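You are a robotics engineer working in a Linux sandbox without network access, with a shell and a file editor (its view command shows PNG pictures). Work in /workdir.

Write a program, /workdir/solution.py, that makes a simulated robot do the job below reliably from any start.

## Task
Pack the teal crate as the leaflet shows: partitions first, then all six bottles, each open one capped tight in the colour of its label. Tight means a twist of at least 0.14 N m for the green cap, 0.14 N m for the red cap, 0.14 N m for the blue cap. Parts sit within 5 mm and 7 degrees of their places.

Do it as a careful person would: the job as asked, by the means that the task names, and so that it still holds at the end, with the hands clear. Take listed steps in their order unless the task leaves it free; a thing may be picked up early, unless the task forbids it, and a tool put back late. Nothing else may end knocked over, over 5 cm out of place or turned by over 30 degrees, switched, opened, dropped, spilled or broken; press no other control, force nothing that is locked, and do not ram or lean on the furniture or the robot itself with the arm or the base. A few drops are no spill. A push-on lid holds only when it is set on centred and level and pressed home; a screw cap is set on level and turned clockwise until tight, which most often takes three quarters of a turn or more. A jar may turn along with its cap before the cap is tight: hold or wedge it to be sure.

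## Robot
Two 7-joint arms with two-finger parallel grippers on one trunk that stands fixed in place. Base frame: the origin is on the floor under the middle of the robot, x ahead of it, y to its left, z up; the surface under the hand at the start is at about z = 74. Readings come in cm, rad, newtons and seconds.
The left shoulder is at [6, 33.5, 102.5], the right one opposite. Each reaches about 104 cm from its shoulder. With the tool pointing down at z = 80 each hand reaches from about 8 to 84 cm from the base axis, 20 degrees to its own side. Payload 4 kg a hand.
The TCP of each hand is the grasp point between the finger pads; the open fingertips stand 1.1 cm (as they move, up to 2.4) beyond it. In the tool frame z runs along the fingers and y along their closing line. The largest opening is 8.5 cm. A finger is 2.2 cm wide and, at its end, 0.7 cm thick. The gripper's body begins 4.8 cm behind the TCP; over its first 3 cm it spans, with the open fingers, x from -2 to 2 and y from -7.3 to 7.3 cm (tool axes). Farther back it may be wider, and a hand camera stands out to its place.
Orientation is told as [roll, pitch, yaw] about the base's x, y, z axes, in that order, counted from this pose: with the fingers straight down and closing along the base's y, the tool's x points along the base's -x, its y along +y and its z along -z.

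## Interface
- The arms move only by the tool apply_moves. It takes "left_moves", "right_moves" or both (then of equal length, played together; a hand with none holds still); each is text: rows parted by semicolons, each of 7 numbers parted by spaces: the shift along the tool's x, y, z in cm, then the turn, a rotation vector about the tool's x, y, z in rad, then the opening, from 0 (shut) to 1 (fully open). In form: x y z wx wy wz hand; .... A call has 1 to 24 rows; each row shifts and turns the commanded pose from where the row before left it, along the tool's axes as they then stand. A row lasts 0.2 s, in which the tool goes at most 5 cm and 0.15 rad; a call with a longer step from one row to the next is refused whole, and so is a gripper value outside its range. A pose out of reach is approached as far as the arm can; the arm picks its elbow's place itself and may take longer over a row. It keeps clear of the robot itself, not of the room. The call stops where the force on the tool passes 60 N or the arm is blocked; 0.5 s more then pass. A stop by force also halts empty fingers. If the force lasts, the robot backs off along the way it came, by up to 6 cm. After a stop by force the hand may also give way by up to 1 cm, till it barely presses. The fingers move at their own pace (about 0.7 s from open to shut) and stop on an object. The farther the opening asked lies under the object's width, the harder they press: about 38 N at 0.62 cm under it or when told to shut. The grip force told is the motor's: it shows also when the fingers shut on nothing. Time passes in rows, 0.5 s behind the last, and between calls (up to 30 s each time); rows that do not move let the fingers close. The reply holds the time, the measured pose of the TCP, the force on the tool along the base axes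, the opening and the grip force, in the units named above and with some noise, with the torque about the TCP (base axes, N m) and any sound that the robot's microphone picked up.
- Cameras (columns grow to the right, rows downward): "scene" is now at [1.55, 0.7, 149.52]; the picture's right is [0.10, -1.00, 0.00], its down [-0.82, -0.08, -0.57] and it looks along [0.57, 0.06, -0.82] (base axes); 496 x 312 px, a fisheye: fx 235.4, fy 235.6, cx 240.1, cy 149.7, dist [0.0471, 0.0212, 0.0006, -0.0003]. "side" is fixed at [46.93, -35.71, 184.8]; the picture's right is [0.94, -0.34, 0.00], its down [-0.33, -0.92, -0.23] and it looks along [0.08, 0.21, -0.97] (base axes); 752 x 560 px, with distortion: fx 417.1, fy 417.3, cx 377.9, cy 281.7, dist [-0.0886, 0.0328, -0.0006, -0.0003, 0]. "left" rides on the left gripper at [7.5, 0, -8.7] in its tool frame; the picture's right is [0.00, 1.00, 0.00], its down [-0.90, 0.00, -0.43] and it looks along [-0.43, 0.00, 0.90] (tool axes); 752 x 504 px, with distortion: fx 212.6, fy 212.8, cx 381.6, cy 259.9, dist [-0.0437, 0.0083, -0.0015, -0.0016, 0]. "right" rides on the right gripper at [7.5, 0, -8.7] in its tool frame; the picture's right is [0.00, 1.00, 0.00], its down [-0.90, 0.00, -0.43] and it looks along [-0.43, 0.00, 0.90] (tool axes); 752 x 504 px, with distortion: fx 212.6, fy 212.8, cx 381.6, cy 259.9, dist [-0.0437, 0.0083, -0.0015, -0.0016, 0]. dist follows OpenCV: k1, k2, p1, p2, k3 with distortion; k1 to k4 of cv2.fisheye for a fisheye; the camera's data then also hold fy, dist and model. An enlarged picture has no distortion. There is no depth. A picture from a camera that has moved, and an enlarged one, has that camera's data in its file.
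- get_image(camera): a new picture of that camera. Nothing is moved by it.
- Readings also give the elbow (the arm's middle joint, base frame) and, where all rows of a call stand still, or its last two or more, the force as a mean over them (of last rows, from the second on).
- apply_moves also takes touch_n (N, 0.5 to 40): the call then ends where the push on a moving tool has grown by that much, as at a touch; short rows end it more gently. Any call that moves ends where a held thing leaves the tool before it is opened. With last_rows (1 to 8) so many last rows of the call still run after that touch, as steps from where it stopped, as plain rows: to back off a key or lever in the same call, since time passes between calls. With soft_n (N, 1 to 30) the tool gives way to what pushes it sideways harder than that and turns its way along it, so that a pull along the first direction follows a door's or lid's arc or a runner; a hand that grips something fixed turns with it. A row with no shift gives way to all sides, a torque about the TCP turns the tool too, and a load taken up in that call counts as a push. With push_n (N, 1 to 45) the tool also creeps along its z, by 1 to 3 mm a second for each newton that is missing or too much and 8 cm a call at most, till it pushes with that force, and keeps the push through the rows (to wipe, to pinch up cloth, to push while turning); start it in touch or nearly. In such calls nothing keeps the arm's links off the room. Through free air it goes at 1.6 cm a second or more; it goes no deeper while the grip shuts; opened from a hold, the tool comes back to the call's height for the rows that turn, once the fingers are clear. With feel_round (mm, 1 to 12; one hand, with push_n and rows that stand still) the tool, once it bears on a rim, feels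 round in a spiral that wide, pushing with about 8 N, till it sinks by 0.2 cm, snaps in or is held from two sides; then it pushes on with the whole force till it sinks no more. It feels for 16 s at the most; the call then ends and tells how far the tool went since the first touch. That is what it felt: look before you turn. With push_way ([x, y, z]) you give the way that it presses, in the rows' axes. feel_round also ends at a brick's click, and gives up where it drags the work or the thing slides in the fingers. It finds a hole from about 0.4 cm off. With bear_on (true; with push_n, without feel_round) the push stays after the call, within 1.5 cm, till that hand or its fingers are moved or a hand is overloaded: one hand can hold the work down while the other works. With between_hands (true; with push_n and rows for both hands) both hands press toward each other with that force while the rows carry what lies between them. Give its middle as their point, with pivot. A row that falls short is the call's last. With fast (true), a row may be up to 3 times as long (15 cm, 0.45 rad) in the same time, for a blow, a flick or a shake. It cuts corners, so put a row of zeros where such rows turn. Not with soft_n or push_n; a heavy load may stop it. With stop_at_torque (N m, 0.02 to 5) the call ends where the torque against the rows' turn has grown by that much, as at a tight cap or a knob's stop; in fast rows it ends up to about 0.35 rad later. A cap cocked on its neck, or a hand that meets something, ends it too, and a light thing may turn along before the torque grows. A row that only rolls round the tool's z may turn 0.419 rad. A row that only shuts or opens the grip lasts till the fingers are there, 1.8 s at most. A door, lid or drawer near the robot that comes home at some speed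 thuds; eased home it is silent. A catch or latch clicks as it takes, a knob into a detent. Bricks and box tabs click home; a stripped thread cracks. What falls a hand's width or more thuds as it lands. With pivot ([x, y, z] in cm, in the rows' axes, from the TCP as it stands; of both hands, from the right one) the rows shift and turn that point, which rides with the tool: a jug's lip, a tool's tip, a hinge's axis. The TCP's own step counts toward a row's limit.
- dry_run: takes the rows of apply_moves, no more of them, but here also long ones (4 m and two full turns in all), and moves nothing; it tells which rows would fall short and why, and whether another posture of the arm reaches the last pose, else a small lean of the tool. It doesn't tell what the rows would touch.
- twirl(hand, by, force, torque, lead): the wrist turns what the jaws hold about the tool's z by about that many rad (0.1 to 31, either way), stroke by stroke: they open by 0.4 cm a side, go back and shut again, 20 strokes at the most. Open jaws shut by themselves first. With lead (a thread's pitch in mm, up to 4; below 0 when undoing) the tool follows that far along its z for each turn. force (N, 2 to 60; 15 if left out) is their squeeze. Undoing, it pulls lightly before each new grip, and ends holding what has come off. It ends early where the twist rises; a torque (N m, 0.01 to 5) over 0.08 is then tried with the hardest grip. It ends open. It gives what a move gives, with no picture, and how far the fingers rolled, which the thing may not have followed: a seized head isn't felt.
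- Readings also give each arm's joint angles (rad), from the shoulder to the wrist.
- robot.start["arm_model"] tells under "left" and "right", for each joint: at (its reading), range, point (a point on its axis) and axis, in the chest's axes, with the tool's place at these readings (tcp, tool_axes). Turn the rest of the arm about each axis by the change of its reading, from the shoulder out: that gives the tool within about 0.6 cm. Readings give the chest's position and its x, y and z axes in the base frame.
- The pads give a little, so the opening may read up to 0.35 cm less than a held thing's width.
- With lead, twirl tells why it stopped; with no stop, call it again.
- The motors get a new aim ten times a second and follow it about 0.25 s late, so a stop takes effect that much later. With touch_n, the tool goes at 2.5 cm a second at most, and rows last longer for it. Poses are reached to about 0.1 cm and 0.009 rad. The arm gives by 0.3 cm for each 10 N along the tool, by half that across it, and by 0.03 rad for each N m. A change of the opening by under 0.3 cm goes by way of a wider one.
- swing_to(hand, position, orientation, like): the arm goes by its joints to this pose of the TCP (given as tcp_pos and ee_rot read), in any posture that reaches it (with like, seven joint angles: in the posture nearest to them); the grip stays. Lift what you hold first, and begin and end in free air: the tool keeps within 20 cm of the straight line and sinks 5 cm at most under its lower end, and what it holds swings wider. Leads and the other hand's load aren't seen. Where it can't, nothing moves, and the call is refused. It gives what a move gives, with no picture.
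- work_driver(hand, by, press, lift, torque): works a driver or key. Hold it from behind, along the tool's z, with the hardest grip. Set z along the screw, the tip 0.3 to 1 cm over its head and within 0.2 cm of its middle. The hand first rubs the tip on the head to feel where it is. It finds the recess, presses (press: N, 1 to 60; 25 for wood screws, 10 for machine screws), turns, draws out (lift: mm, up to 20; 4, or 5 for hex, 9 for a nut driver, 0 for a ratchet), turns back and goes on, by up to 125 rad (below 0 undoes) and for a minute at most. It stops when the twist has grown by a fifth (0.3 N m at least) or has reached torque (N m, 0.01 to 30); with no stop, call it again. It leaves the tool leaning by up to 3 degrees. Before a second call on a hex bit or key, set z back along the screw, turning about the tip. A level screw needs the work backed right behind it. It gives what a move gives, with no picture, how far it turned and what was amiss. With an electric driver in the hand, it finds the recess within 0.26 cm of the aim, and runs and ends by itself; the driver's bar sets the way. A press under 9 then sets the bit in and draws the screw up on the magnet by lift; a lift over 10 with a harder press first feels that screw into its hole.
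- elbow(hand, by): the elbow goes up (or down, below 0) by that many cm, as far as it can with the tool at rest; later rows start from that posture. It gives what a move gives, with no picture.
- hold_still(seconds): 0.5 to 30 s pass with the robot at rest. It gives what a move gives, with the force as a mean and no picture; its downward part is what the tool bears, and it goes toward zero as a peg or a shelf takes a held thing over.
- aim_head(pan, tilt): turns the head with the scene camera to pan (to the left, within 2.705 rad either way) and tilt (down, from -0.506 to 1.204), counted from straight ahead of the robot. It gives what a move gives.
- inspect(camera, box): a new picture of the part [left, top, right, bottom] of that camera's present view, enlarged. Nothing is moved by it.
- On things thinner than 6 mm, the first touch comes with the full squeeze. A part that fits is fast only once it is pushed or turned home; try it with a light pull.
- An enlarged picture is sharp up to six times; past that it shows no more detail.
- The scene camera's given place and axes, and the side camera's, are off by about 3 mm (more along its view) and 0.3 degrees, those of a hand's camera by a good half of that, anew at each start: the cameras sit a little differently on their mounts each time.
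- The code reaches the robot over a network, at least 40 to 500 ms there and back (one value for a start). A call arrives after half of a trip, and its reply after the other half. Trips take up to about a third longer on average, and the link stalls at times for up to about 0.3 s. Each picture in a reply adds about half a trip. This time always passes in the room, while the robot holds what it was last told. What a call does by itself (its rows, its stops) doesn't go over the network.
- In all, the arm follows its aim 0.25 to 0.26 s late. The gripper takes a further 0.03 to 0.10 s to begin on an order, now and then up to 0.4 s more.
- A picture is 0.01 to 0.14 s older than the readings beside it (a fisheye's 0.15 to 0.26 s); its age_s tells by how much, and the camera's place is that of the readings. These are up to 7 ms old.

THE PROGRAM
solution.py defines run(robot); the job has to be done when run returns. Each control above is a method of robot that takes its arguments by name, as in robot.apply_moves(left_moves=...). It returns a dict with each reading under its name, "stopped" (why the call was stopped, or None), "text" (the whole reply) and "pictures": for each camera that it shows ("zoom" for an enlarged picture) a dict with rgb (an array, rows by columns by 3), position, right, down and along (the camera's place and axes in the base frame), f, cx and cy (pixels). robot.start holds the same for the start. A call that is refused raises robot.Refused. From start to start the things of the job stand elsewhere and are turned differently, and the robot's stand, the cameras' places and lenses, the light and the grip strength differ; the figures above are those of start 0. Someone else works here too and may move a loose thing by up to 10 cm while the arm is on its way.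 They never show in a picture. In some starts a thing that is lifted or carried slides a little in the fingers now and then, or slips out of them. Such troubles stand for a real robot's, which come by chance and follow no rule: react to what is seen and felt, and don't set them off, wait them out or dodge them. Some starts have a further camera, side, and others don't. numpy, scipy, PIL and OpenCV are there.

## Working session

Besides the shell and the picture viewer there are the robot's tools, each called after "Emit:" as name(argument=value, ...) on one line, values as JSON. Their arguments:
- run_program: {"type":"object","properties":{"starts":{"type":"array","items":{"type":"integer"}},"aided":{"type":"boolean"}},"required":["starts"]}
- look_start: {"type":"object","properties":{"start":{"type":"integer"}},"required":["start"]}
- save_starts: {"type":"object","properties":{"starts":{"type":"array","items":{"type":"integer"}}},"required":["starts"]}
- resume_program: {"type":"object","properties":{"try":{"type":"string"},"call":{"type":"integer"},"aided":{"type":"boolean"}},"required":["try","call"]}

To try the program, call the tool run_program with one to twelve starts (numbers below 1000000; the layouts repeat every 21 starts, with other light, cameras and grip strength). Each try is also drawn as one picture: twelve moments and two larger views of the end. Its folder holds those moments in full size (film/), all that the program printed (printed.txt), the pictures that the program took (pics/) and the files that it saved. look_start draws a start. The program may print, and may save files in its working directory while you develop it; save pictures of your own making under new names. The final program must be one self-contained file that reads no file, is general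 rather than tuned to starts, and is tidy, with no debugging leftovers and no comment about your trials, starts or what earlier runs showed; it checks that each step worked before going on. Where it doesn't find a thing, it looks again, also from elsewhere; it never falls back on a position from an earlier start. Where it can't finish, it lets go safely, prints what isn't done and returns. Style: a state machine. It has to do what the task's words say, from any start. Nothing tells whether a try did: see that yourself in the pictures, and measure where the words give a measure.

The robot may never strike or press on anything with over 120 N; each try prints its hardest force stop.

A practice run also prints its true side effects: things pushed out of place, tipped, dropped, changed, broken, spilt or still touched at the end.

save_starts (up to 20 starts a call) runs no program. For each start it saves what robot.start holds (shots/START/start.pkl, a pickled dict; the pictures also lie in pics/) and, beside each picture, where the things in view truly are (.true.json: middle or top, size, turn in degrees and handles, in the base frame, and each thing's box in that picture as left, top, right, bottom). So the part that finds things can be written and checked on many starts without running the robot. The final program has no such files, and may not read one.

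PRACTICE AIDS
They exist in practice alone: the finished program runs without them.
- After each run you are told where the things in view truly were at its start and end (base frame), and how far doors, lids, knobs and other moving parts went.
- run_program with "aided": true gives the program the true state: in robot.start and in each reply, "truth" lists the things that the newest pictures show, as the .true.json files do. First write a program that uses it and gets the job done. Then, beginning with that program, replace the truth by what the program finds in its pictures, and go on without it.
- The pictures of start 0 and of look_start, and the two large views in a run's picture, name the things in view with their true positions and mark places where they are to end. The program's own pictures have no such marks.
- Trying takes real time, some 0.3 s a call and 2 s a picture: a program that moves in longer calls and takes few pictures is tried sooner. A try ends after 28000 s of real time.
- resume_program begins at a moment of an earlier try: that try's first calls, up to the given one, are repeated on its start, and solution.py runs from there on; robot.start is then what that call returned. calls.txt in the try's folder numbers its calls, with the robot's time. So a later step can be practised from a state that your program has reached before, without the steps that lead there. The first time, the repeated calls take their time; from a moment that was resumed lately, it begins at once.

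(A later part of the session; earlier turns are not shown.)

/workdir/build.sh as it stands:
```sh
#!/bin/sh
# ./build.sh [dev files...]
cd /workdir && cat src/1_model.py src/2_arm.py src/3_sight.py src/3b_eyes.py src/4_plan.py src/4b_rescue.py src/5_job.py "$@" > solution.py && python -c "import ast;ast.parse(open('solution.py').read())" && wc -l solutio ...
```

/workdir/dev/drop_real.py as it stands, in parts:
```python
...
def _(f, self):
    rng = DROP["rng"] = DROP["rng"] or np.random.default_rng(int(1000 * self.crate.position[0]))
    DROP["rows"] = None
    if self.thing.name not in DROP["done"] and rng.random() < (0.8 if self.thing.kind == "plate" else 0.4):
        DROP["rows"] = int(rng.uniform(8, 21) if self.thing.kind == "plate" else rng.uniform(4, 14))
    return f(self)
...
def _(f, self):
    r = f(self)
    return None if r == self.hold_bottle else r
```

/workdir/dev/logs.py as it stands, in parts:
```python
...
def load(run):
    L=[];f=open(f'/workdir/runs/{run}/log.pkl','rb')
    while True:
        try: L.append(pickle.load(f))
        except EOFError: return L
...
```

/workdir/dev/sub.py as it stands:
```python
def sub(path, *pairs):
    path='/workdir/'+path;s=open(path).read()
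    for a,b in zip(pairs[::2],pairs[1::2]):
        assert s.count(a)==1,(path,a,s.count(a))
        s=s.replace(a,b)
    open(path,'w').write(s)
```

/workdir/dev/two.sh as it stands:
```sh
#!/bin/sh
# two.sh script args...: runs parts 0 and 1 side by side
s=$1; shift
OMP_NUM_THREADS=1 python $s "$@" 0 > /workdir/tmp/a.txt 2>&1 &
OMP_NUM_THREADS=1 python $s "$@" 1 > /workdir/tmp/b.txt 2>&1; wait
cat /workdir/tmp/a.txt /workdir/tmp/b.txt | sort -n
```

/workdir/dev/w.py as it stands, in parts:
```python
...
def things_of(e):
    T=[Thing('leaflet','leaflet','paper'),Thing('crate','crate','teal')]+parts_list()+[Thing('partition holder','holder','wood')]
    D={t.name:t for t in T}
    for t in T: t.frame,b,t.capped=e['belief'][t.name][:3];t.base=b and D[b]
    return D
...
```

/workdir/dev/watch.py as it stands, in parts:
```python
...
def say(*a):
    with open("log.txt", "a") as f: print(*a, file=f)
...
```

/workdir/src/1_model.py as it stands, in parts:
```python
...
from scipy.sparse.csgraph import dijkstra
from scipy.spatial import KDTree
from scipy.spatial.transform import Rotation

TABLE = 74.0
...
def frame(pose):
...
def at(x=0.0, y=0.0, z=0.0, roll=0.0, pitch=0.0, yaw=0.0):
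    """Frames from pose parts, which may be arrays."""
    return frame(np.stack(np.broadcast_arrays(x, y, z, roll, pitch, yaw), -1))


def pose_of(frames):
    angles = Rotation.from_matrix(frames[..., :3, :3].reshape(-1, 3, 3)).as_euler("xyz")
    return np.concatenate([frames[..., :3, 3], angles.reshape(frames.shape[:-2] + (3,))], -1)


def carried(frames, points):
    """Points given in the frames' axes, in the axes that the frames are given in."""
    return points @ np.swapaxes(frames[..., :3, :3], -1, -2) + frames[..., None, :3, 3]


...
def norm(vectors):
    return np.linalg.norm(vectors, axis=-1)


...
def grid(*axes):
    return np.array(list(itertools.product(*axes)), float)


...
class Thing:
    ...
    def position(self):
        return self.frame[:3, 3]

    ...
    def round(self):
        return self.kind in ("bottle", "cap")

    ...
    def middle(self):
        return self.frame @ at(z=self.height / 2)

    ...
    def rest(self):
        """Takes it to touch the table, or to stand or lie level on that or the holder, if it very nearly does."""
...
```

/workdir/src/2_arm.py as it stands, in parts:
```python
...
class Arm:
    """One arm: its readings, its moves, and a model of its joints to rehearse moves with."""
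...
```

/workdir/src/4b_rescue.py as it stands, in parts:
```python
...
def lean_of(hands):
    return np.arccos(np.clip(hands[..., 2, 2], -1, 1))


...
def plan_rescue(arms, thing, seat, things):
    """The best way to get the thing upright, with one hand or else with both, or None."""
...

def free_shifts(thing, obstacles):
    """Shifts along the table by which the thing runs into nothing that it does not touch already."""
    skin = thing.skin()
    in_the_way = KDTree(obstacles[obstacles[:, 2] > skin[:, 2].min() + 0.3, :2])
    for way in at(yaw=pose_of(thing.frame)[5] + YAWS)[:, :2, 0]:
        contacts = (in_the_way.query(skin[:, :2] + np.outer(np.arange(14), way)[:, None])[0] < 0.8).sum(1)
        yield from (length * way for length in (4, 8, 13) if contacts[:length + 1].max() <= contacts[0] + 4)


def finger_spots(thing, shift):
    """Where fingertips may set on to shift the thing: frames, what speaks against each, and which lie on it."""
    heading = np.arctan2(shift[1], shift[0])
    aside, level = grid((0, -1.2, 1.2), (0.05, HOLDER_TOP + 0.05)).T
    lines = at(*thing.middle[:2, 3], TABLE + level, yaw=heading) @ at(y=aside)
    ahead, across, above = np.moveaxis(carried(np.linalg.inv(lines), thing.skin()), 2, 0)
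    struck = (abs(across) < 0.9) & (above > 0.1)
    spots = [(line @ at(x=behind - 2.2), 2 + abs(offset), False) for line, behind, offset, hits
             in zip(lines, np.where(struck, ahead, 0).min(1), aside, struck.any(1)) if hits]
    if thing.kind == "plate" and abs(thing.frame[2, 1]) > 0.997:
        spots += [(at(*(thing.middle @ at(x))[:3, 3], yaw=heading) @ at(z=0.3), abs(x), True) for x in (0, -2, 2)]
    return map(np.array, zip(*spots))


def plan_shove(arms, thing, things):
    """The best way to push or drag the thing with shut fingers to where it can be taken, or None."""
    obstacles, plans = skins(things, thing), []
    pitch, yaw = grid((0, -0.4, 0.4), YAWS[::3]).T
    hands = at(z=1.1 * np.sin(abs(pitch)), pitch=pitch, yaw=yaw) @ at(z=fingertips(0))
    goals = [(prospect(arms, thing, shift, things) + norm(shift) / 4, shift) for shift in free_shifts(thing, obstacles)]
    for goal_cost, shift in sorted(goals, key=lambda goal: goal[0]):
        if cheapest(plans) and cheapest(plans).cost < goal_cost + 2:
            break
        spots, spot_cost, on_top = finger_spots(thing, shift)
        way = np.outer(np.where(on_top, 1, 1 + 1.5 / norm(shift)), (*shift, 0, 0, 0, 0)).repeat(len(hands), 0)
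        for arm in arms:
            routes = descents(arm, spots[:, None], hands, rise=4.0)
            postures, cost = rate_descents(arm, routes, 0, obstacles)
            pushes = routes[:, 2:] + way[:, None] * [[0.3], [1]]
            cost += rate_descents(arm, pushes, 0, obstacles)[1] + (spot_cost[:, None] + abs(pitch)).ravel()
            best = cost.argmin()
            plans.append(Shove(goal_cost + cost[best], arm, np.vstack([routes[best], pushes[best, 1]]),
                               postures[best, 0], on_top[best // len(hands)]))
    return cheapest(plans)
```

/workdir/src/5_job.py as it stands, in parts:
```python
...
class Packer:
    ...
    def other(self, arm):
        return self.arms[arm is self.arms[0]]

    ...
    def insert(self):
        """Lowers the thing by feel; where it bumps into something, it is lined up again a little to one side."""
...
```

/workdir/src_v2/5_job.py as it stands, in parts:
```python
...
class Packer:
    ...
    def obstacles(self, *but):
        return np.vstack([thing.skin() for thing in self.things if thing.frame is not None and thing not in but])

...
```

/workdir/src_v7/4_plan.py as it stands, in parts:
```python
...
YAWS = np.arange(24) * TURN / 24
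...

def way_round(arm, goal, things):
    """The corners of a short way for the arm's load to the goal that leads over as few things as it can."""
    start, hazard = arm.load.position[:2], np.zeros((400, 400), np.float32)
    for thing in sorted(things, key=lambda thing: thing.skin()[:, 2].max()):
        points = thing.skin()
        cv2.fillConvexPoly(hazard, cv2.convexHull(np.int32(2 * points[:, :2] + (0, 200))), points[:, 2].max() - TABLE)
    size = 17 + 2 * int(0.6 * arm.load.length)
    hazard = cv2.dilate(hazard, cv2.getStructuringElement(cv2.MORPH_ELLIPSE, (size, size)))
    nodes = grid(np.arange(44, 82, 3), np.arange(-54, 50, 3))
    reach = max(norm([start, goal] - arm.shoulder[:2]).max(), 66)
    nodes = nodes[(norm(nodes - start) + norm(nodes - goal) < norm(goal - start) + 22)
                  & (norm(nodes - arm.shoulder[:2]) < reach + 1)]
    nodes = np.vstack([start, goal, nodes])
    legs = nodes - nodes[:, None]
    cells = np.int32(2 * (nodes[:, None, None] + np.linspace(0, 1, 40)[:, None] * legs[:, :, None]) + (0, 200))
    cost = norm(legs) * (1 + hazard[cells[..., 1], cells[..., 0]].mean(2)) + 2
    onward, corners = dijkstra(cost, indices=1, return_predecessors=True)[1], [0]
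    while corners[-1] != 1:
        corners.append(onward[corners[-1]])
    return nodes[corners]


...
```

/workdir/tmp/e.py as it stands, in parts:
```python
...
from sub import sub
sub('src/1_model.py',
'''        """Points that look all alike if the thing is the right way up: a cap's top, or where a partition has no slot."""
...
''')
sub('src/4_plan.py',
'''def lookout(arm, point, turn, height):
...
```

```bash
cd /workdir && python - <<'EOF'
import sys;sys.path.insert(0,'dev')
from sub import sub
sub('src/4_plan.py',
'''def way_round(arm, goal, things):
    """The corners of a short way for the arm's load to the goal that leads over as few things as it can."""
    start, hazard = arm.load.position[:2], np.zeros((400, 400), np.float32)
    for thing in sorted(things, key=lambda thing: thing.skin()[:, 2].max()):
        points = thing.skin()
        cv2.fillConvexPoly(hazard, cv2.convexHull(np.int32(2 * points[:, :2] + (0, 200))), points[:, 2].max() - TABLE)
    size = 17 + 2 * int(0.6 * arm.load.length)
    hazard = cv2.dilate(hazard, cv2.getStructuringElement(cv2.MORPH_ELLIPSE, (size, size)))
''','''def relief(things, margin, points):
    """How high over the table the things stand within the margin round each of the points."""
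    def cells(spots):
        return np.int32(np.rint(2 * spots[..., :2])) + np.int32((0, 200))

    heights, size = np.zeros((400, 400), np.float32), 1 + 2 * int(2 * margin)
    for skin in sorted((thing.skin() for thing in things), key=lambda skin: skin[:, 2].max()):
        cv2.fillConvexPoly(heights, cv2.convexHull(cells(skin)), skin[:, 2].max() - TABLE)
    heights = cv2.dilate(heights, cv2.getStructuringElement(cv2.MORPH_ELLIPSE, (size, size)))
    return heights[cells(points)[..., 1], cells(points)[..., 0]]


def way_round(arm, goal, things):
    """The corners of a short way for the arm's load to the goal that leads over as few things as it can."""
    start = arm.load.position[:2]
''',
'''    cells = np.int32(2 * (nodes[:, None, None] + np.linspace(0, 1, 40)[:, None] * legs[:, :, None]) + (0, 200))
    cost = norm(legs) * (1 + hazard[cells[..., 1], cells[..., 0]].mean(2)) + 2
''','''    passed = nodes[:, None, None] + np.linspace(0, 1, 40)[:, None] * legs[:, :, None]
    cost = norm(legs) * (1 + relief(things, 4 + 0.3 * arm.load.length, passed).mean(2)) + 2
''')
sub('src/4b_rescue.py',
'''def free_shifts(thing, obstacles):
    """Shifts along the table by which the thing runs into nothing that it does not touch already."""
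    skin = thing.skin()
    in_the_way = KDTree(obstacles[obstacles[:, 2] > skin[:, 2].min() + 0.3, :2])
    for way in at(yaw=pose_of(thing.frame)[5] + YAWS)[:, :2, 0]:
        contacts = (in_the_way.query(skin[:, :2] + np.outer(np.arange(14), way)[:, None])[0] < 0.8).sum(1)
        yield from (length * way for length in (4, 8, 13) if contacts[:length + 1].max() <= contacts[0] + 4)
''','''def free_shifts(thing, things):
    """Shifts along the table by which the thing runs into no other one farther than it is already."""
    skin, others = thing.skin(), [other for other in things if other.frame is not None and other is not thing]
    for way in at(yaw=pose_of(thing.frame)[5] + YAWS)[:, :2, 0]:
        heights = relief(others, 0.5, skin[:, :2] + np.outer(np.arange(14), way)[:, None])
        overlaps = np.maximum(heights + TABLE - skin[:, 2].min() - 0.3, 0).mean(1)
        yield from (length * way for length in (4, 8, 13) if overlaps[:length + 1].max() < overlaps[0] + 0.05)
''',
'free_shifts(thing, obstacles)]','free_shifts(thing, things)]',
'abs(thing.frame[2, 1]) > 0.997:','abs(thing.frame[2, 1]) > 0.99:')
sub('src/1_model.py','from scipy.spatial import KDTree\n','')
EOF
cat > dev/b_shove.py <<'EOF'
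import sys;sys.path.insert(0,'/workdir/dev')
from w import *
cases=[('026_start170',40),('026_start170',47),('026_start170',82),('026_start176',71),('026_start176',103),('026_start176',124),('026_start172',70),('026_start170',54)]
part=int(sys.argv[-1])
for run,i in cases[part::2]:
    L=logs.load(run);e=L[i];name=e['name']
    while e['belief'][name][0] is None or e['belief'][name][1]: i-=1;e=L[i]
    T=things_of(e);th=T[name];th.failures=1;th.rest()
    st=pickle.load(open(f"/workdir/runs/{run}/start.pkl",'rb'));arms=[Arm(None,h,dict(st)) for h in('left','right')]
    things=list(T.values())
    for step in range(4):
        t0=time.process_time();r=plan_rescue(arms,th,T['crate'].frame@th.seat,things);t1=time.process_time()
        s=f"{run[9:]}{i:03d}.{step} {th.middle[:3,3]} tilt {np.degrees(lean_of(th.frame)):.0f} yaw {np.degrees(pose_of(th.frame)[5]):.0f} rescue {r and round(r.cost,1)}"
        if r: print(s);break
        d=plan_shove(arms,th,things)
        s+=f" cpu {time.process_time()-t1:.1f} n{len(list(free_shifts(th,things)))}"
        if d: s+=f" {d.arm.name} cost {d.cost:.1f} top {d.on_top} {d.route[2]} by {(d.route[3]-d.route[2])[:2]}"
        print(s,flush=True)
        if not d: break
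        v=(d.route[3]-d.route[2])[:2];v=v*(1-1.5*(not d.on_top)/norm(v))
        th.frame=at(*th.middle[:2,3]+v,74.15,roll=np.pi/2,yaw=pose_of(th.frame)[5])@at(z=-3);th.failures+=1
EOF
sh dev/two.sh dev/b_shove.py
```

```text
170039.0 [74.77 10.68 75.83] tilt 106 yaw -124 rescue None cpu 3.5 n4
170046.0 [75.95 10.49 75.74] tilt 106 yaw 60 rescue None cpu 3.3 n4
170054.0 [75.22  7.45 74.99] tilt 92 yaw -112 rescue None cpu 3.9 n15 left cost 23.8 top True [74.28  7.57 77.95  0.    0.4   3.01] by [ 1.68 12.89]
170054.1 [76.9  20.34 74.15] tilt 90 yaw -112 rescue 17.1
170080.0 [74.98  7.04 74.96] tilt 94 yaw -111 rescue None cpu 3.9 n17 left cost 24.4 top True [75.09  7.98 77.92  0.   -0.4   4.6 ] by [ 1.45 12.92]
170080.1 [76.43 19.96 74.15] tilt 90 yaw -111 rescue 18.1
172070.0 [68.9  27.69 76.15] tilt 90 yaw 100 rescue None cpu 7.9 n22 left cost 12.6 top True [68.9  27.69 78.87  0.    0.    3.57] by [-2.79 -7.5 ]
172070.1 [66.11 20.2  74.15] tilt 90 yaw 100 rescue 13.4
176071.0 [76.28 25.85 76.15] tilt 90 yaw 53 rescue 17.9
176102.0 [77.94 24.51 75.79] tilt 116 yaw -127 rescue None cpu 5.9 n21 left cost 15.5 top False [79.67 24.33 78.71 -0.   -0.4   0.66] by [-4.35 -3.36]
176102.1 [74.77 22.06 74.15] tilt 90 yaw -127 rescue 16.5
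176123.0 [79.4  21.5  74.15] tilt 90 yaw 68 rescue None cpu 0.9 n2 left cost 13.5 top True [78.84 20.74 77.11  0.    0.4   4.07] by [-2.4 -3.2]
176123.1 [77.   18.3  74.15] tilt 90 yaw 68 rescue 16.4
```

```bash
cd /workdir && python - <<'EOF'
import sys;sys.path.insert(0,'dev')
from sub import sub
sub('src/4b_rescue.py',
'''    if thing.kind == "plate" and abs(thing.frame[2, 1]) > 0.99:
        spots += [(at(*(thing.middle @ at(x))[:3, 3], yaw=heading) @ at(z=0.3), abs(x), True) for x in (0, -2, 2)]
''','''    if thing.kind == "plate" and abs(thing.frame[2, 1]) > 0.9:
        offsets = grid((0, -2, 2), [0], (0, -1.8, 1.8))
        points = carried(thing.middle, offsets)
        spots += [(at(*point, yaw=heading) @ at(z=0.3), cost, True)
                  for point, cost in zip(points, norm(offsets) + 6 * (points[:, 2] - points[:, 2].min()))]
''')
EOF
sh dev/two.sh dev/b_shove.py
```

```text
170039.0 [74.77 10.68 75.83] tilt 106 yaw -124 rescue None cpu 2.3 n4 left cost 22.1 top True [76.44 10.9  78.07  0.   -0.4   0.45] by [ 4.27 12.28]
170039.1 [79.04 22.96 74.15] tilt 90 yaw -124 rescue 18.3
170046.0 [75.95 10.49 75.74] tilt 106 yaw 60 rescue None cpu 1.7 n4 left cost 22.2 top True [77.6  10.84 78.01  0.   -0.4   0.53] by [ 3.3  12.57]
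170046.1 [79.25 23.06 74.15] tilt 90 yaw 60 rescue 18.3
170054.0 [75.22  7.45 74.99] tilt 92 yaw -112 rescue None cpu 4.4 n15 left cost 22.3 top True [77.06  9.35 77.69  0.    0.4   2.23] by [ 1.68 12.89]
170054.1 [76.9  20.34 74.15] tilt 90 yaw -112 rescue 17.1
170080.0 [74.98  7.04 74.96] tilt 94 yaw -111 rescue None cpu 5.2 n17 left cost 23.2 top True [76.79  8.97 77.63  0.    0.4   2.24] by [ 1.45 12.92]
170080.1 [76.43 19.96 74.15] tilt 90 yaw -111 rescue 18.1
172070.0 [68.9  27.69 76.15] tilt 90 yaw 100 rescue None cpu 9.2 n22 left cost 12.6 top True [68.9  27.69 78.87  0.    0.    3.57] by [-2.79 -7.5 ]
172070.1 [66.11 20.2  74.15] tilt 90 yaw 100 rescue 13.4
176071.0 [76.28 25.85 76.15] tilt 90 yaw 53 rescue 17.9
176102.0 [77.94 24.51 75.79] tilt 116 yaw -127 rescue None cpu 5.9 n21 left cost 15.5 top False [79.67 24.33 78.71 -0.   -0.4   0.66] by [-4.35 -3.36]
176102.1 [74.77 22.06 74.15] tilt 90 yaw -127 rescue 16.5
176123.0 [79.4  21.5  74.15] tilt 90 yaw 68 rescue None cpu 1.1 n2 left cost 13.5 top True [78.84 20.74 77.11  0.    0.4   4.07] by [-2.4 -3.2]
176123.1 [77.   18.3  74.15] tilt 90 yaw 68 rescue 16.4
```

```bash
cd /workdir && sed -e 's/(0.8 if self.thing.kind == "plate" else 0.4)/1.0/' -e 's/return None if r == self.hold_bottle else r/return None if all(p.packed for p in self.parts[:3]) else r/' dev/drop_real.py > dev/drop_plates.py && cat >> dev/drop_plates.py <<'EOF'
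_plan_shove = plan_shove
def plan_shove(arms, thing, things):
    d = _plan_shove(arms, thing, things)
    say(f"   RESCUE-SHOVE {thing.middle[:3, 3]} tilt {np.degrees(lean_of(thing.frame)):.0f}", d and f"{d.arm.name} cost {d.cost:.1f} top {d.on_top} by {(d.route[3] - d.route[2])[:2]}")
    return d
EOF
./build.sh dev/watch.py dev/drop_plates.py
```

```text
2395 solution.py
```

Emit:
run_program(starts=[168,170,172,176,189,190,191,192,193,194,195,196], aided=true)

```text
start 168: the program ran to its end; ended at 649 s after 308 calls; force stops 0; side effects: none; picture: runs/027_start168/film.png
truly, at the start (base frame, cm): refill crate middle [55.8, -3.1, 77.4], turned 141.0 degrees; long partition middle [75.5, 20.3, 77.6], turned -70.0 degrees; short partition middle [67.7, 19.6, 77.6], turned -70.0 degrees; short partition middle [72.6, 17.1, 77.6], turned -70.0 degrees; ketchup bottle middle [60.2, 41.1, 81.2], turned 128.0 degrees; fish sauce bottle middle [54.9, -24.5, 81.2], turned 137.0 degrees; chilli sauce bottle middle [51.1, 17.9, 81.2], turned -31.0 degrees; vinegar bottle middle [84.9, -32.2, 81.0], turned -37.0 degrees; soy sauce bottle middle [73.0, 2.9, 81.0], turned -70.0 degrees; cooking oil bottle middle [68.8, -50.3, 81.0], turned 22.0 degrees; green cap middle [62.3, -44.9, 74.8], turned -9.0 degrees; red cap middle [49.7, -37.0, 74.8], turned 55.0 degrees; blue cap middle [71.3, -4.7, 74.8], turned -30.0 degrees; partition holder middle [72.0, 19.0, 75.0], turned -70.0 degrees
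truly, at the end (base frame, cm): refill crate middle [55.7, -3.2, 77.4], turned 141.0 degrees; long partition middle [55.7, -3.2, 77.5], turned -39.0 degrees; short partition middle [57.8, -4.9, 77.5], turned -129.0 degrees; short partition middle [53.7, -1.5, 77.5], turned -129.0 degrees; ketchup bottle middle [60.2, 41.1, 81.2], turned 128.0 degrees; fish sauce bottle middle [54.9, -24.5, 81.2], turned 137.0 degrees; chilli sauce bottle middle [51.1, 17.9, 81.2], turned -31.0 degrees; vinegar bottle middle [84.9, -32.2, 81.0], turned -37.0 degrees; soy sauce bottle middle [73.0, 2.9, 81.0], turned -70.0 degrees; cooking oil bottle middle [68.8, -50.3, 81.0], turned 22.0 degrees; green cap middle [62.3, -44.9, 74.8], turned -9.0 degrees; red cap middle [49.7, -37.0, 74.8], turned 55.0 degrees; blue cap middle [71.3, -4.7, 74.8], turned -30.0 degrees
Trouble with the long partition: dropped on purpose
Trouble with the first short partition: dropped on purpose
Trouble with the second short partition: dropped on purpose
Not done: the ketchup bottle is not in its place; the fish sauce bottle is not in its place; the chilli sauce bottle is not in its place; the vinegar bottle is not in its place; the soy sauce bottle is not in its place; the cooking oil bottle is not in its place; the green cap is not in its place; the red cap is not in its place; the blue cap is not in its place

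start 170: the program ran to its end; ended at 1179 s after 402 calls; force stops 0; side effects: none; picture: runs/027_start170/film.png
truly, at the start (base frame, cm): refill crate middle [67.9, -2.0, 77.4], turned 170.0 degrees; long partition middle [72.6, 16.9, 77.6], turned -104.0 degrees; short partition middle [65.7, 20.7, 77.6], turned -104.0 degrees; short partition middle [68.4, 15.9, 77.6], turned -104.0 degrees; ketchup bottle middle [76.0, 37.9, 81.2], turned 27.0 degrees; fish sauce bottle middle [52.5, 20.3, 81.2], turned 46.0 degrees; chilli sauce bottle middle [54.3, 34.3, 81.2], turned -7.0 degrees; vinegar bottle middle [57.2, -53.6, 81.0], turned -36.0 degrees; soy sauce bottle middle [75.9, -22.5, 81.0], turned -3.0 degrees; cooking oil bottle middle [66.2, -41.0, 81.0], turned -145.0 degrees; green cap middle [46.3, -32.0, 74.8], turned -6.0 degrees; red cap middle [57.6, -39.6, 74.8], turned 29.0 degrees; blue cap middle [79.5, -38.3, 74.8], turned 67.0 degrees; partition holder middle [68.9, 17.8, 75.0], turned -104.0 degrees
truly, at the end (base frame, cm): refill crate middle [67.7, -2.1, 77.4], turned 170.0 degrees; long partition middle [67.7, -2.0, 77.5], turned 170.0 degrees; short partition middle [65.1, -1.5, 77.5], turned -99.0 degrees; short partition middle [76.3, 11.2, 74.1], turned -107.0 degrees; ketchup bottle middle [76.0, 37.9, 81.2], turned 27.0 degrees; fish sauce bottle middle [52.5, 20.3, 81.2], turned 46.0 degrees; chilli sauce bottle middle [54.3, 34.3, 81.2], turned -7.0 degrees; vinegar bottle middle [57.2, -53.6, 81.0], turned -36.0 degrees; soy sauce bottle middle [75.9, -22.5, 81.0], turned -3.0 degrees; cooking oil bottle middle [66.2, -41.0, 81.0], turned -145.0 degrees; green cap middle [46.3, -32.0, 74.8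], turned -6.0 degrees; red cap middle [57.6, -39.6, 74.8], turned 29.0 degrees; blue cap middle [79.5, -38.3, 74.8], turned 67.0 degrees
Trouble with the long partition: dropped on purpose
Trouble with the first short partition: dropped on purpose
Trouble with the second short partition: dropped on purpose
Not done: the second short partition is not in its place; the ketchup bottle is not in its place; the fish sauce bottle is not in its place; the chilli sauce bottle is not in its place; the vinegar bottle is not in its place; the soy sauce bottle is not in its place; the cooking oil bottle is not in its place; the green cap is not in its place; the red cap is not in its place; the blue cap is not in its place

start 172: the program ran to its end; ended at 1171 s after 433 calls; force stops 0; side effects: none; picture: runs/027_start172/film.png
truly, at the start (base frame, cm): refill crate middle [59.8, -2.6, 77.4], turned 92.0 degrees; long partition middle [75.5, 30.7, 77.6], turned -80.0 degrees; short partition middle [67.7, 31.4, 77.6], turned -80.0 degrees; short partition middle [72.1, 28.1, 77.6], turned -80.0 degrees; ketchup bottle middle [60.3, 31.6, 81.2], turned -96.0 degrees; fish sauce bottle middle [47.5, 7.9, 81.2], turned 87.0 degrees; chilli sauce bottle middle [51.9, 39.5, 81.2], turned 103.0 degrees; vinegar bottle middle [52.9, -45.7, 81.0], turned -81.0 degrees; soy sauce bottle middle [52.8, -37.9, 81.0], turned -100.0 degrees; cooking oil bottle middle [62.9, -34.3, 81.0], turned -129.0 degrees; green cap middle [71.9, -45.8, 74.8], turned -8.0 degrees; red cap middle [63.4, -42.6, 74.8], turned 84.0 degrees; blue cap middle [51.6, -31.3, 74.8], turned 1.0 degrees; partition holder middle [71.8, 30.1, 75.0], turned -80.0 degrees
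truly, at the end (base frame, cm): refill crate middle [59.7, -2.6, 77.4], turned 92.0 degrees; long partition middle [59.8, -2.6, 77.5], turned 92.0 degrees; short partition middle [59.6, 0.2, 77.5], turned -178.0 degrees; short partition middle [65.6, 22.4, 75.4], turned -68.0 degrees; ketchup bottle middle [60.3, 31.6, 81.2], turned -96.0 degrees; fish sauce bottle middle [47.5, 7.9, 81.2], turned 87.0 degrees; chilli sauce bottle middle [51.9, 39.5, 81.2], turned 103.0 degrees; vinegar bottle middle [52.9, -45.7, 81.0], turned -81.0 degrees; soy sauce bottle middle [52.8, -37.9, 81.0], turned -100.0 degrees; cooking oil bottle middle [62.9, -34.3, 81.0], turned -129.0 degrees; green cap middle [71.9, -45.8, 74.8], turned -8.0 degrees; red cap middle [63.4, -42.6, 74.8], turned 84.0 degrees; blue cap middle [51.6, -31.3, 74.8], turned 1.0 degrees
Trouble with the long partition: dropped on purpose
Trouble with the first short partition: dropped on purpose
Trouble with the second short partition: dropped on purpose
Trouble with the second short partition: the second short partition is not where it was
Not done: the second short partition is not in its place; the ketchup bottle is not in its place; the fish sauce bottle is not in its place; the chilli sauce bottle is not in its place; the vinegar bottle is not in its place; the soy sauce bottle is not in its place; the cooking oil bottle is not in its place; the green cap is not in its place; the red cap is not in its place; the blue cap is not in its place

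start 176: the program ran to its end; ended at 2011 s after 644 calls; force stops 0; side effects: none; picture: runs/027_start176/film.png
truly, at the start (base frame, cm): refill crate middle [69.2, 3.3, 77.4], turned 92.0 degrees; long partition middle [78.2, 30.6, 77.6], turned -121.0 degrees; short partition middle [72.7, 36.3, 77.6], turned -121.0 degrees; short partition middle [73.9, 30.9, 77.6], turned -121.0 degrees; ketchup bottle middle [62.9, 17.9, 81.2], turned -173.0 degrees; fish sauce bottle middle [49.5, 12.0, 81.2], turned 34.0 degrees; chilli sauce bottle middle [52.0, 34.8, 81.2], turned 21.0 degrees; vinegar bottle middle [62.7, -39.1, 81.0], turned -1.0 degrees; soy sauce bottle middle [57.5, -19.5, 81.0], turned 76.0 degrees; cooking oil bottle middle [74.6, -20.5, 81.0], turned 8.0 degrees; green cap middle [64.3, -25.5, 74.8], turned 132.0 degrees; red cap middle [55.7, -28.2, 74.8], turned 84.0 degrees; blue cap middle [51.8, 3.6, 74.8], turned 105.0 degrees; partition holder middle [75.0, 32.6, 75.0], turned -121.0 degrees
truly, at the end (base frame, cm): refill crate middle [69.2, 3.2, 77.4], turned 92.0 degrees; long partition middle [69.2, 3.1, 77.5], turned -88.0 degrees; short partition middle [72.4, 36.3, 77.6], turned -124.0 degrees; short partition middle [70.3, 13.3, 76.5], turned -178.0 degrees; ketchup bottle middle [62.9, 17.9, 81.2], turned -173.0 degrees; fish sauce bottle middle [49.5, 12.0, 81.2], turned 34.0 degrees; chilli sauce bottle middle [52.0, 34.8, 81.2], turned 21.0 degrees; vinegar bottle middle [62.7, -39.1, 81.0], turned -1.0 degrees; soy sauce bottle middle [57.5, -19.5, 81.0], turned 76.0 degrees; cooking oil bottle middle [74.6, -20.5, 81.0], turned 8.0 degrees; green cap middle [64.3, -25.5, 74.8], turned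 132.0 degrees; red cap middle [55.7, -28.2, 74.8], turned 84.0 degrees; blue cap middle [52.5, 2.4, 74.8], turned 107.0 degrees
Trouble with the long partition: dropped on purpose
Trouble with the long partition: the left arm did not end its swing
Trouble with the blue cap: it is nowhere to be seen
Trouble with the first short partition: dropped on purpose
Trouble with the first short partition: no hand can take it
Trouble with the first short partition: no hand can take it
Trouble with the first short partition: no hand can take it
Trouble with the first short partition: no hand can take it
Trouble with the first short partition: no hand can take it
Trouble with the first short partition: no hand can take it
Trouble with the first short partition: no hand can take it
Trouble with the first short partition: no hand can take it
Trouble with the first short partition: no hand can take it
Not done: the first short partition is not in its place; the second short partition is not in its place; the ketchup bottle is not in its place; the fish sauce bottle is not in its place; the chilli sauce bottle is not in its place; the vinegar bottle is not in its place; the soy sauce bottle is not in its place; the cooking oil bottle is not in its place; the green cap is not in its place; the red cap is not in its place; the blue cap is not in its place

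start 189: the program ran to its end; ended at 1664 s after 657 calls; force stops 0; side effects: none; picture: runs/027_start189/film.png
truly, at the start (base frame, cm): refill crate middle [55.8, -3.1, 77.4], turned 141.0 degrees; long partition middle [75.5, 20.3, 77.6], turned -70.0 degrees; short partition middle [67.7, 19.6, 77.6], turned -70.0 degrees; short partition middle [72.6, 17.1, 77.6], turned -70.0 degrees; ketchup bottle middle [60.2, 41.1, 81.2], turned 128.0 degrees; fish sauce bottle middle [54.9, -24.5, 81.2], turned 137.0 degrees; chilli sauce bottle middle [51.1, 17.9, 81.2], turned -31.0 degrees; vinegar bottle middle [84.9, -32.2, 81.0], turned -37.0 degrees; soy sauce bottle middle [73.0, 2.9, 81.0], turned -70.0 degrees; cooking oil bottle middle [68.8, -50.3, 81.0], turned 22.0 degrees; green cap middle [62.3, -44.9, 74.8], turned -9.0 degrees; red cap middle [49.7, -37.0, 74.8], turned 55.0 degrees; blue cap middle [71.3, -4.7, 74.8], turned -30.0 degrees; partition holder middle [72.0, 19.0, 75.0], turned -70.0 degrees
truly, at the end (base frame, cm): refill crate middle [55.8, -3.0, 77.4], turned 140.0 degrees; long partition middle [55.8, -3.0, 77.5], turned 140.0 degrees; short partition middle [68.1, 18.9, 77.6], turned -72.0 degrees; short partition middle [70.3, 14.6, 78.9], turned -76.0 degrees; ketchup bottle middle [60.2, 41.1, 81.2], turned 128.0 degrees; fish sauce bottle middle [54.9, -24.5, 81.2], turned 137.0 degrees; chilli sauce bottle middle [51.1, 17.9, 81.2], turned -31.0 degrees; vinegar bottle middle [84.9, -32.2, 81.0], turned -37.0 degrees; soy sauce bottle middle [73.0, 2.9, 81.0], turned -70.0 degrees; cooking oil bottle middle [68.8, -50.3, 81.0], turned 22.0 degrees; green cap middle [62.3, -44.9, 74.8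], turned -9.0 degrees; red cap middle [49.7, -37.0, 74.8], turned 55.0 degrees; blue cap middle [71.3, -4.7, 74.8], turned -30.0 degrees
Trouble with the long partition: dropped on purpose
Trouble with the long partition: the long partition is not where it was
Trouble with the long partition: the long partition is not where it was
Trouble with the long partition: the fingers met something on the way down
Trouble with the first short partition: dropped on purpose
Trouble with the first short partition: it is nowhere to be seen
Trouble with the first short partition: it is nowhere to be seen
Trouble with the first short partition: it is nowhere to be seen
Trouble with the first short partition: it is nowhere to be seen
Trouble with the first short partition: it is nowhere to be seen
Trouble with the first short partition: it is nowhere to be seen
Trouble with the first short partition: it is nowhere to be seen
Trouble with the first short partition: it is nowhere to be seen
Trouble with the first short partition: it is nowhere to be seen
Not done: the first short partition is not in its place; the second short partition is not in its place; the ketchup bottle is not in its place; the fish sauce bottle is not in its place; the chilli sauce bottle is not in its place; the vinegar bottle is not in its place; the soy sauce bottle is not in its place; the cooking oil bottle is not in its place; the green cap is not in its place; the red cap is not in its place; the blue cap is not in its place

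start 190: the program ran to its end; ended at 1592 s after 588 calls; force stops 0; side effects: none; picture: runs/027_start190/film.png
truly, at the start (base frame, cm): refill crate middle [55.7, 3.5, 77.4], turned -172.0 degrees; long partition middle [69.0, 28.9, 77.6], turned -78.0 degrees; short partition middle [61.2, 29.3, 77.6], turned -78.0 degrees; short partition middle [65.7, 26.2, 77.6], turned -78.0 degrees; ketchup bottle middle [47.7, 44.5, 81.2], turned -157.0 degrees; fish sauce bottle middle [47.9, 30.7, 81.2], turned 75.0 degrees; chilli sauce bottle middle [60.3, 48.7, 81.2], turned 154.0 degrees; vinegar bottle middle [56.8, -8.7, 81.0], turned -159.0 degrees; soy sauce bottle middle [54.6, -25.4, 81.0], turned 105.0 degrees; cooking oil bottle middle [49.3, -15.2, 81.0], turned 79.0 degrees; green cap middle [66.7, -8.0, 74.8], turned -23.0 degrees; red cap middle [74.4, -12.3, 74.8], turned -42.0 degrees; blue cap middle [73.0, -29.2, 74.8], turned 132.0 degrees; partition holder middle [65.3, 28.1, 75.0], turned -78.0 degrees
truly, at the end (base frame, cm): refill crate middle [55.7, 3.7, 77.4], turned -172.0 degrees; long partition middle [55.8, 3.7, 77.5], turned 8.0 degrees; short partition middle [21.3, -4.5, 4.7], turned 138.0 degrees; short partition middle [65.8, 26.2, 77.6], turned -78.0 degrees; ketchup bottle middle [47.7, 44.5, 81.2], turned -157.0 degrees; fish sauce bottle middle [47.9, 30.7, 81.2], turned 75.0 degrees; chilli sauce bottle middle [60.3, 48.7, 81.2], turned 154.0 degrees; vinegar bottle middle [56.8, -8.7, 81.0], turned -159.0 degrees; soy sauce bottle middle [54.6, -25.4, 81.0], turned 105.0 degrees; cooking oil bottle middle [49.3, -15.2, 81.0], turned 79.0 degrees; green cap middle [66.7, -8.0, 74.8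], turned -23.0 degrees; red cap middle [74.4, -12.3, 74.8], turned -42.0 degrees; blue cap middle [73.0, -29.2, 74.8], turned 132.0 degrees
Trouble with the crate: its pictures from the left hand do not agree
Trouble with the crate: its pictures from the left hand do not agree
Trouble with the long partition: dropped on purpose
Trouble with the first short partition: dropped on purpose
Trouble with the first short partition: the fingers of the right hand shut to 0.0 cm
Trouble with the first short partition: it is nowhere to be seen
Trouble with the first short partition: it is nowhere to be seen
Trouble with the first short partition: it is nowhere to be seen
Trouble with the first short partition: it is nowhere to be seen
Trouble with the first short partition: it is nowhere to be seen
Trouble with the first short partition: it is nowhere to be seen
Trouble with the first short partition: it is nowhere to be seen
Trouble with the first short partition: it is nowhere to be seen
Not done: the first short partition is not in its place; the second short partition is not in its place; the ketchup bottle is not in its place; the fish sauce bottle is not in its place; the chilli sauce bottle is not in its place; the vinegar bottle is not in its place; the soy sauce bottle is not in its place; the cooking oil bottle is not in its place; the green cap is not in its place; the red cap is not in its place; the blue cap is not in its place

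start 191: the program ran to its end; ended at 1073 s after 383 calls; force stops 0; side effects: none; picture: runs/027_start191/film.png
truly, at the start (base frame, cm): refill crate middle [67.9, -2.0, 77.4], turned 170.0 degrees; long partition middle [72.6, 16.9, 77.6], turned -104.0 degrees; short partition middle [65.7, 20.7, 77.6], turned -104.0 degrees; short partition middle [68.4, 15.9, 77.6], turned -104.0 degrees; ketchup bottle middle [76.0, 37.9, 81.2], turned 27.0 degrees; fish sauce bottle middle [52.5, 20.3, 81.2], turned 46.0 degrees; chilli sauce bottle middle [54.3, 34.3, 81.2], turned -7.0 degrees; vinegar bottle middle [57.2, -53.6, 81.0], turned -36.0 degrees; soy sauce bottle middle [75.9, -22.5, 81.0], turned -3.0 degrees; cooking oil bottle middle [66.2, -41.0, 81.0], turned -145.0 degrees; green cap middle [46.3, -32.0, 74.8], turned -6.0 degrees; red cap middle [57.6, -39.6, 74.8], turned 29.0 degrees; blue cap middle [79.5, -38.3, 74.8], turned 67.0 degrees; partition holder middle [68.9, 17.8, 75.0], turned -104.0 degrees
truly, at the end (base frame, cm): refill crate middle [67.9, -2.0, 77.4], turned 169.0 degrees; long partition middle [67.9, -2.0, 77.5], turned 169.0 degrees; short partition middle [65.3, -1.5, 77.5], turned -101.0 degrees; short partition middle [70.6, -2.6, 77.5], turned -101.0 degrees; ketchup bottle middle [76.0, 37.9, 81.2], turned 27.0 degrees; fish sauce bottle middle [52.5, 20.3, 81.2], turned 46.0 degrees; chilli sauce bottle middle [54.3, 34.3, 81.2], turned -7.0 degrees; vinegar bottle middle [57.2, -53.6, 81.0], turned -36.0 degrees; soy sauce bottle middle [75.9, -22.5, 81.0], turned -3.0 degrees; cooking oil bottle middle [66.2, -41.0, 81.0], turned -145.0 degrees; green cap middle [46.3, -32.0,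 74.8], turned -6.0 degrees; red cap middle [57.6, -39.6, 74.8], turned 29.0 degrees; blue cap middle [79.5, -38.3, 74.8], turned 67.0 degrees
Trouble with the long partition: dropped on purpose
Trouble with the first short partition: dropped on purpose
Trouble with the first short partition: the first short partition is not where it was
Trouble with the first short partition: the first short partition is not where it was
Trouble with the second short partition: dropped on purpose
Trouble with the second short partition: the left arm did not end its swing
Not done: the ketchup bottle is not in its place; the fish sauce bottle is not in its place; the chilli sauce bottle is not in its place; the vinegar bottle is not in its place; the soy sauce bottle is not in its place; the cooking oil bottle is not in its place; the green cap is not in its place; the red cap is not in its place; the blue cap is not in its place

start 192: the program ran to its end; ended at 1099 s after 438 calls; force stops 0; side effects: none; picture: runs/027_start192/film.png
truly, at the start (base frame, cm): refill crate middle [67.5, -11.5, 77.4], turned -168.0 degrees; long partition middle [73.4, 14.9, 77.6], turned -89.0 degrees; short partition middle [65.8, 16.7, 77.6], turned -89.0 degrees; short partition middle [69.7, 12.8, 77.6], turned -89.0 degrees; ketchup bottle middle [58.8, 10.6, 81.2], turned -128.0 degrees; fish sauce bottle middle [49.6, -3.8, 81.2], turned -66.0 degrees; chilli sauce bottle middle [52.2, 28.9, 81.2], turned 166.0 degrees; vinegar bottle middle [68.2, -24.5, 81.0], turned 8.0 degrees; soy sauce bottle middle [51.0, -14.3, 81.0], turned -23.0 degrees; cooking oil bottle middle [59.1, -32.2, 81.0], turned 57.0 degrees; green cap middle [54.1, -54.6, 74.8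], turned -40.0 degrees; red cap middle [73.9, -31.8, 74.8], turned 58.0 degrees; blue cap middle [76.2, -56.9, 74.8], turned 51.0 degrees; partition holder middle [69.6, 14.8, 75.0], turned -89.0 degrees
truly, at the end (base frame, cm): refill crate middle [67.5, -11.5, 77.4], turned -168.0 degrees; long partition middle [71.0, 12.6, 78.5], turned -89.0 degrees; short partition middle [65.8, 16.7, 77.6], turned -89.0 degrees; short partition middle [69.4, 12.8, 77.6], turned -89.0 degrees; ketchup bottle middle [58.8, 10.6, 81.2], turned -128.0 degrees; fish sauce bottle middle [49.6, -3.8, 81.2], turned -66.0 degrees; chilli sauce bottle middle [52.2, 28.9, 81.2], turned 166.0 degrees; vinegar bottle middle [68.2, -24.5, 81.0], turned 8.0 degrees; soy sauce bottle middle [51.0, -14.3, 81.0], turned -23.0 degrees; cooking oil bottle middle [59.1, -32.2, 81.0], turned 57.0 degrees; green cap middle [54.1, -54.6, 74.8], turned -40.0 degrees; red cap middle [73.9, -31.8, 74.8], turned 58.0 degrees; blue cap middle [76.2, -56.9, 74.8], turned 51.0 degrees
Trouble with the long partition: dropped on purpose
Trouble with the long partition: the long partition is not where it was
Trouble with the long partition: the long partition is not where it was
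Trouble with the long partition: the long partition is not where it was
Trouble with the long partition: the fingers of the left hand shut to 0.02 cm
Trouble with the long partition: the long partition is not where it was
Trouble with the long partition: the long partition is not where it was
Trouble with the long partition: the long partition is not where it was
Trouble with the long partition: the long partition is not where it was
Trouble with the long partition: the long partition is not where it was
Not done: the long partition is not in its place; the first short partition is not in its place; the second short partition is not in its place; the ketchup bottle is not in its place; the fish sauce bottle is not in its place; the chilli sauce bottle is not in its place; the vinegar bottle is not in its place; the soy sauce bottle is not in its place; the cooking oil bottle is not in its place; the green cap is not in its place; the red cap is not in its place; the blue cap is not in its place

start 193: the program ran to its end; ended at 738 s after 354 calls; force stops 0; side effects: none; picture: runs/027_start193/film.png
truly, at the start (base frame, cm): refill crate middle [59.8, -2.6, 77.4], turned 92.0 degrees; long partition middle [75.5, 30.7, 77.6], turned -80.0 degrees; short partition middle [67.7, 31.4, 77.6], turned -80.0 degrees; short partition middle [72.1, 28.1, 77.6], turned -80.0 degrees; ketchup bottle middle [60.3, 31.6, 81.2], turned -96.0 degrees; fish sauce bottle middle [47.5, 7.9, 81.2], turned 87.0 degrees; chilli sauce bottle middle [51.9, 39.5, 81.2], turned 103.0 degrees; vinegar bottle middle [52.9, -45.7, 81.0], turned -81.0 degrees; soy sauce bottle middle [52.8, -37.9, 81.0], turned -100.0 degrees; cooking oil bottle middle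 [62.9, -34.3, 81.0], turned -129.0 degrees; green cap middle [71.9, -45.8, 74.8], turned -8.0 degrees; red cap middle [63.4, -42.6, 74.8], turned 84.0 degrees; blue cap middle [51.6, -31.3, 74.8], turned 1.0 degrees; partition holder middle [71.8, 30.1, 75.0], turned -80.0 degrees
truly, at the end (base frame, cm): refill crate middle [60.0, -2.8, 77.4], turned 92.0 degrees; long partition middle [60.0, -2.7, 77.5], turned -88.0 degrees; short partition middle [60.0, 0.0, 77.5], turned 2.0 degrees; short partition middle [60.1, -5.5, 77.5], turned 1.0 degrees; ketchup bottle middle [60.3, 31.6, 81.2], turned -96.0 degrees; fish sauce bottle middle [47.5, 7.9, 81.2], turned 87.0 degrees; chilli sauce bottle middle [51.9, 39.5, 81.2], turned 103.0 degrees; vinegar bottle middle [52.9, -45.7, 81.0], turned -81.0 degrees; soy sauce bottle middle [52.8, -37.9, 81.0], turned -100.0 degrees; cooking oil bottle middle [62.9, -34.3, 81.0], turned -129.0 degrees; green cap middle [71.9, -45.8, 74.8], turned -8.0 degrees; red cap middle [63.4, -42.6, 74.8], turned 84.0 degrees; blue cap middle [51.6, -31.3, 74.8], turned 1.0 degrees
Trouble with the long partition: dropped on purpose
Trouble with the first short partition: the first short partition is not where it was
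Trouble with the first short partition: dropped on purpose
Trouble with the second short partition: dropped on purpose
Not done: the ketchup bottle is not in its place; the fish sauce bottle is not in its place; the chilli sauce bottle is not in its place; the vinegar bottle is not in its place; the soy sauce bottle is not in its place; the cooking oil bottle is not in its place; the green cap is not in its place; the red cap is not in its place; the blue cap is not in its place

start 194: the program ran to its end; ended at 959 s after 367 calls; force stops 0; side effects: none; picture: runs/027_start194/film.png
truly, at the start (base frame, cm): refill crate middle [60.6, 1.9, 77.4], turned 33.0 degrees; long partition middle [67.5, 25.1, 77.6], turned -67.0 degrees; short partition middle [59.7, 24.0, 77.6], turned -67.0 degrees; short partition middle [64.8, 21.8, 77.6], turned -67.0 degrees; ketchup bottle middle [50.1, 32.6, 81.2], turned -50.0 degrees; fish sauce bottle middle [42.9, 8.7, 81.2], turned 73.0 degrees; chilli sauce bottle middle [46.8, 45.2, 81.2], turned -27.0 degrees; vinegar bottle middle [56.4, -18.3, 81.0], turned -176.0 degrees; soy sauce bottle middle [64.0, -32.9, 81.0], turned 68.0 degrees; cooking oil bottle middle [73.4, -14.5, 81.0], turned -71.0 degrees; green cap middle [44.5, -12.4, 74.8], turned -147.0 degrees; red cap middle [68.7, -23.5, 74.8], turned -57.0 degrees; blue cap middle [45.5, 1.0, 74.8], turned 23.0 degrees; partition holder middle [64.0, 23.6, 75.0], turned -67.0 degrees
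truly, at the end (base frame, cm): refill crate middle [60.7, 1.9, 77.4], turned 32.0 degrees; long partition middle [60.7, 1.9, 77.5], turned 32.0 degrees; short partition middle [58.4, 0.5, 77.5], turned -58.0 degrees; short partition middle [63.0, 3.3, 77.5], turned -58.0 degrees; ketchup bottle middle [50.1, 32.6, 81.2], turned -50.0 degrees; fish sauce bottle middle [42.9, 8.7, 81.2], turned 73.0 degrees; chilli sauce bottle middle [46.8, 45.2, 81.2], turned -27.0 degrees; vinegar bottle middle [56.4, -18.3, 81.0], turned -176.0 degrees; soy sauce bottle middle [64.0, -32.9, 81.0], turned 68.0 degrees; cooking oil bottle middle [73.4, -14.5, 81.0], turned -71.0 degrees; green cap middle [44.5, -12.4, 74.8], turned -147.0 degrees; red cap middle [68.7, -23.5, 74.8], turned -57.0 degrees; blue cap middle [45.5, 1.0, 74.8], turned 23.0 degrees
Trouble with the long partition: dropped on purpose
Trouble with the first short partition: dropped on purpose
Trouble with the second short partition: the second short partition is not where it was
Trouble with the second short partition: dropped on purpose
Not done: the ketchup bottle is not in its place; the fish sauce bottle is not in its place; the chilli sauce bottle is not in its place; the vinegar bottle is not in its place; the soy sauce bottle is not in its place; the cooking oil bottle is not in its place; the green cap is not in its place; the red cap is not in its place; the blue cap is not in its place

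start 195: the program ran to its end; ended at 568 s after 277 calls; force stops 0; side effects: none; picture: runs/027_start195/film.png
truly, at the start (base frame, cm): refill crate middle [57.3, -8.5, 77.4], turned 18.0 degrees; long partition middle [72.9, 20.7, 77.6], turned -91.0 degrees; short partition middle [65.3, 22.9, 77.6], turned -91.0 degrees; short partition middle [69.1, 18.8, 77.6], turned -91.0 degrees; ketchup bottle middle [58.0, 15.5, 81.2], turned -94.0 degrees; fish sauce bottle middle [53.8, 6.0, 81.2], turned -81.0 degrees; chilli sauce bottle middle [60.6, 34.3, 81.2], turned -25.0 degrees; vinegar bottle middle [69.4, -49.6, 81.0], turned -75.0 degrees; soy sauce bottle middle [64.9, -23.3, 81.0], turned -10.0 degrees; cooking oil bottle middle [77.8, -27.5, 81.0], turned -179.0 degrees; green cap middle [52.3, -40.9, 74.8], turned -42.0 degrees; red cap middle [67.1, -38.9, 74.8], turned 170.0 degrees; blue cap middle [57.2, -22.4, 74.8], turned 150.0 degrees; partition holder middle [69.1, 20.8, 75.0], turned -91.0 degrees; leaflet middle [87.2, 5.6, 87.3], turned -89.0 degrees
truly, at the end (base frame, cm): refill crate middle [57.3, -8.5, 77.4], turned 17.0 degrees; long partition middle [57.3, -8.5, 77.5], turned -163.0 degrees; short partition middle [59.9, -7.8, 77.5], turned -73.0 degrees; short partition middle [54.8, -9.3, 77.5], turned 107.0 degrees; ketchup bottle middle [58.0, 15.5, 81.2], turned -94.0 degrees; fish sauce bottle middle [53.8, 6.0, 81.2], turned -81.0 degrees; chilli sauce bottle middle [60.6, 34.3, 81.2], turned -25.0 degrees; vinegar bottle middle [69.4, -49.6, 81.0], turned -75.0 degrees; soy sauce bottle middle [64.9, -23.3, 81.0], turned -10.0 degrees; cooking oil bottle middle [77.8, -27.5, 81.0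], turned -179.0 degrees; green cap middle [52.3, -40.9, 74.8], turned -42.0 degrees; red cap middle [67.1, -38.9, 74.8], turned 170.0 degrees; blue cap middle [57.2, -22.4, 74.8], turned 150.0 degrees
Trouble with the long partition: dropped on purpose
Trouble with the first short partition: dropped on purpose
Trouble with the second short partition: dropped on purpose
Not done: the ketchup bottle is not in its place; the fish sauce bottle is not in its place; the chilli sauce bottle is not in its place; the vinegar bottle is not in its place; the soy sauce bottle is not in its place; the cooking oil bottle is not in its place; the green cap is not in its place; the red cap is not in its place; the blue cap is not in its place

start 196: the program ran to its end; ended at 1590 s after 950 calls; force stops 0; side effects: none; picture: runs/027_start196/film.png
truly, at the start (base frame, cm): refill crate middle [55.3, 3.1, 77.4], turned -167.0 degrees; long partition middle [80.6, 29.7, 77.6], turned -87.0 degrees; short partition middle [72.9, 31.3, 77.6], turned -87.0 degrees; short partition middle [76.9, 27.5, 77.6], turned -87.0 degrees; ketchup bottle middle [60.0, 24.9, 81.2], turned -141.0 degrees; fish sauce bottle middle [64.9, -15.2, 81.2], turned -52.0 degrees; chilli sauce bottle middle [50.6, 34.8, 81.2], turned 65.0 degrees; vinegar bottle middle [64.3, -27.6, 81.0], turned 176.0 degrees; soy sauce bottle middle [78.2, -27.7, 81.0], turned 134.0 degrees; cooking oil bottle middle [75.0, -17.7, 81.0], turned 78.0 degrees; green cap middle [54.0, -15.7, 74.8], turned 15.0 degrees; red cap middle [47.7, -28.3, 74.8], turned 92.0 degrees; blue cap middle [72.9, -43.7, 74.8], turned 169.0 degrees; partition holder middle [76.8, 29.5, 75.0], turned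 -87.0 degrees
truly, at the end (base frame, cm): refill crate middle [55.0, 3.1, 77.4], turned -168.0 degrees; long partition middle [77.6, 21.9, 77.6], turned -95.0 degrees; short partition middle [71.2, 31.0, 77.6], turned -95.0 degrees; short partition middle [74.5, 26.9, 77.6], turned -95.0 degrees; ketchup bottle middle [60.0, 24.9, 81.2], turned -141.0 degrees; fish sauce bottle middle [64.9, -15.2, 81.2], turned -52.0 degrees; chilli sauce bottle middle [50.6, 34.8, 81.2], turned 65.0 degrees; vinegar bottle middle [64.3, -27.6, 81.0], turned 176.0 degrees; soy sauce bottle middle [78.2, -27.7, 81.0], turned 134.0 degrees; cooking oil bottle middle [75.0, -17.7, 81.0], turned 78.0 degrees; green cap middle [54.0, -15.7, 74.8], turned 15.0 degrees; red cap middle [47.7, -28.3, 74.8], turned 92.0 degrees; blue cap middle [72.9, -43.7, 74.8], turned 169.0 degrees
Trouble with the long partition: dropped on purpose
Trouble with the long partition: no hand can take it
Trouble with the long partition: it does not go into its place
Trouble with the long partition: it does not go into its place
Trouble with the long partition: it does not go into its place
Trouble with the long partition: it does not go into its place
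Trouble with the long partition: it does not go into its place
Trouble with the long partition: it does not go into its place
Not done: the long partition is not in its place; the first short partition is not in its place; the second short partition is not in its place; the ketchup bottle is not in its place; the fish sauce bottle is not in its place; the chilli sauce bottle is not in its place; the vinegar bottle is not in its place; the soy sauce bottle is not in its place; the cooking oil bottle is not in its place; the green cap is not in its place; the red cap is not in its place; the blue cap is not in its place
```

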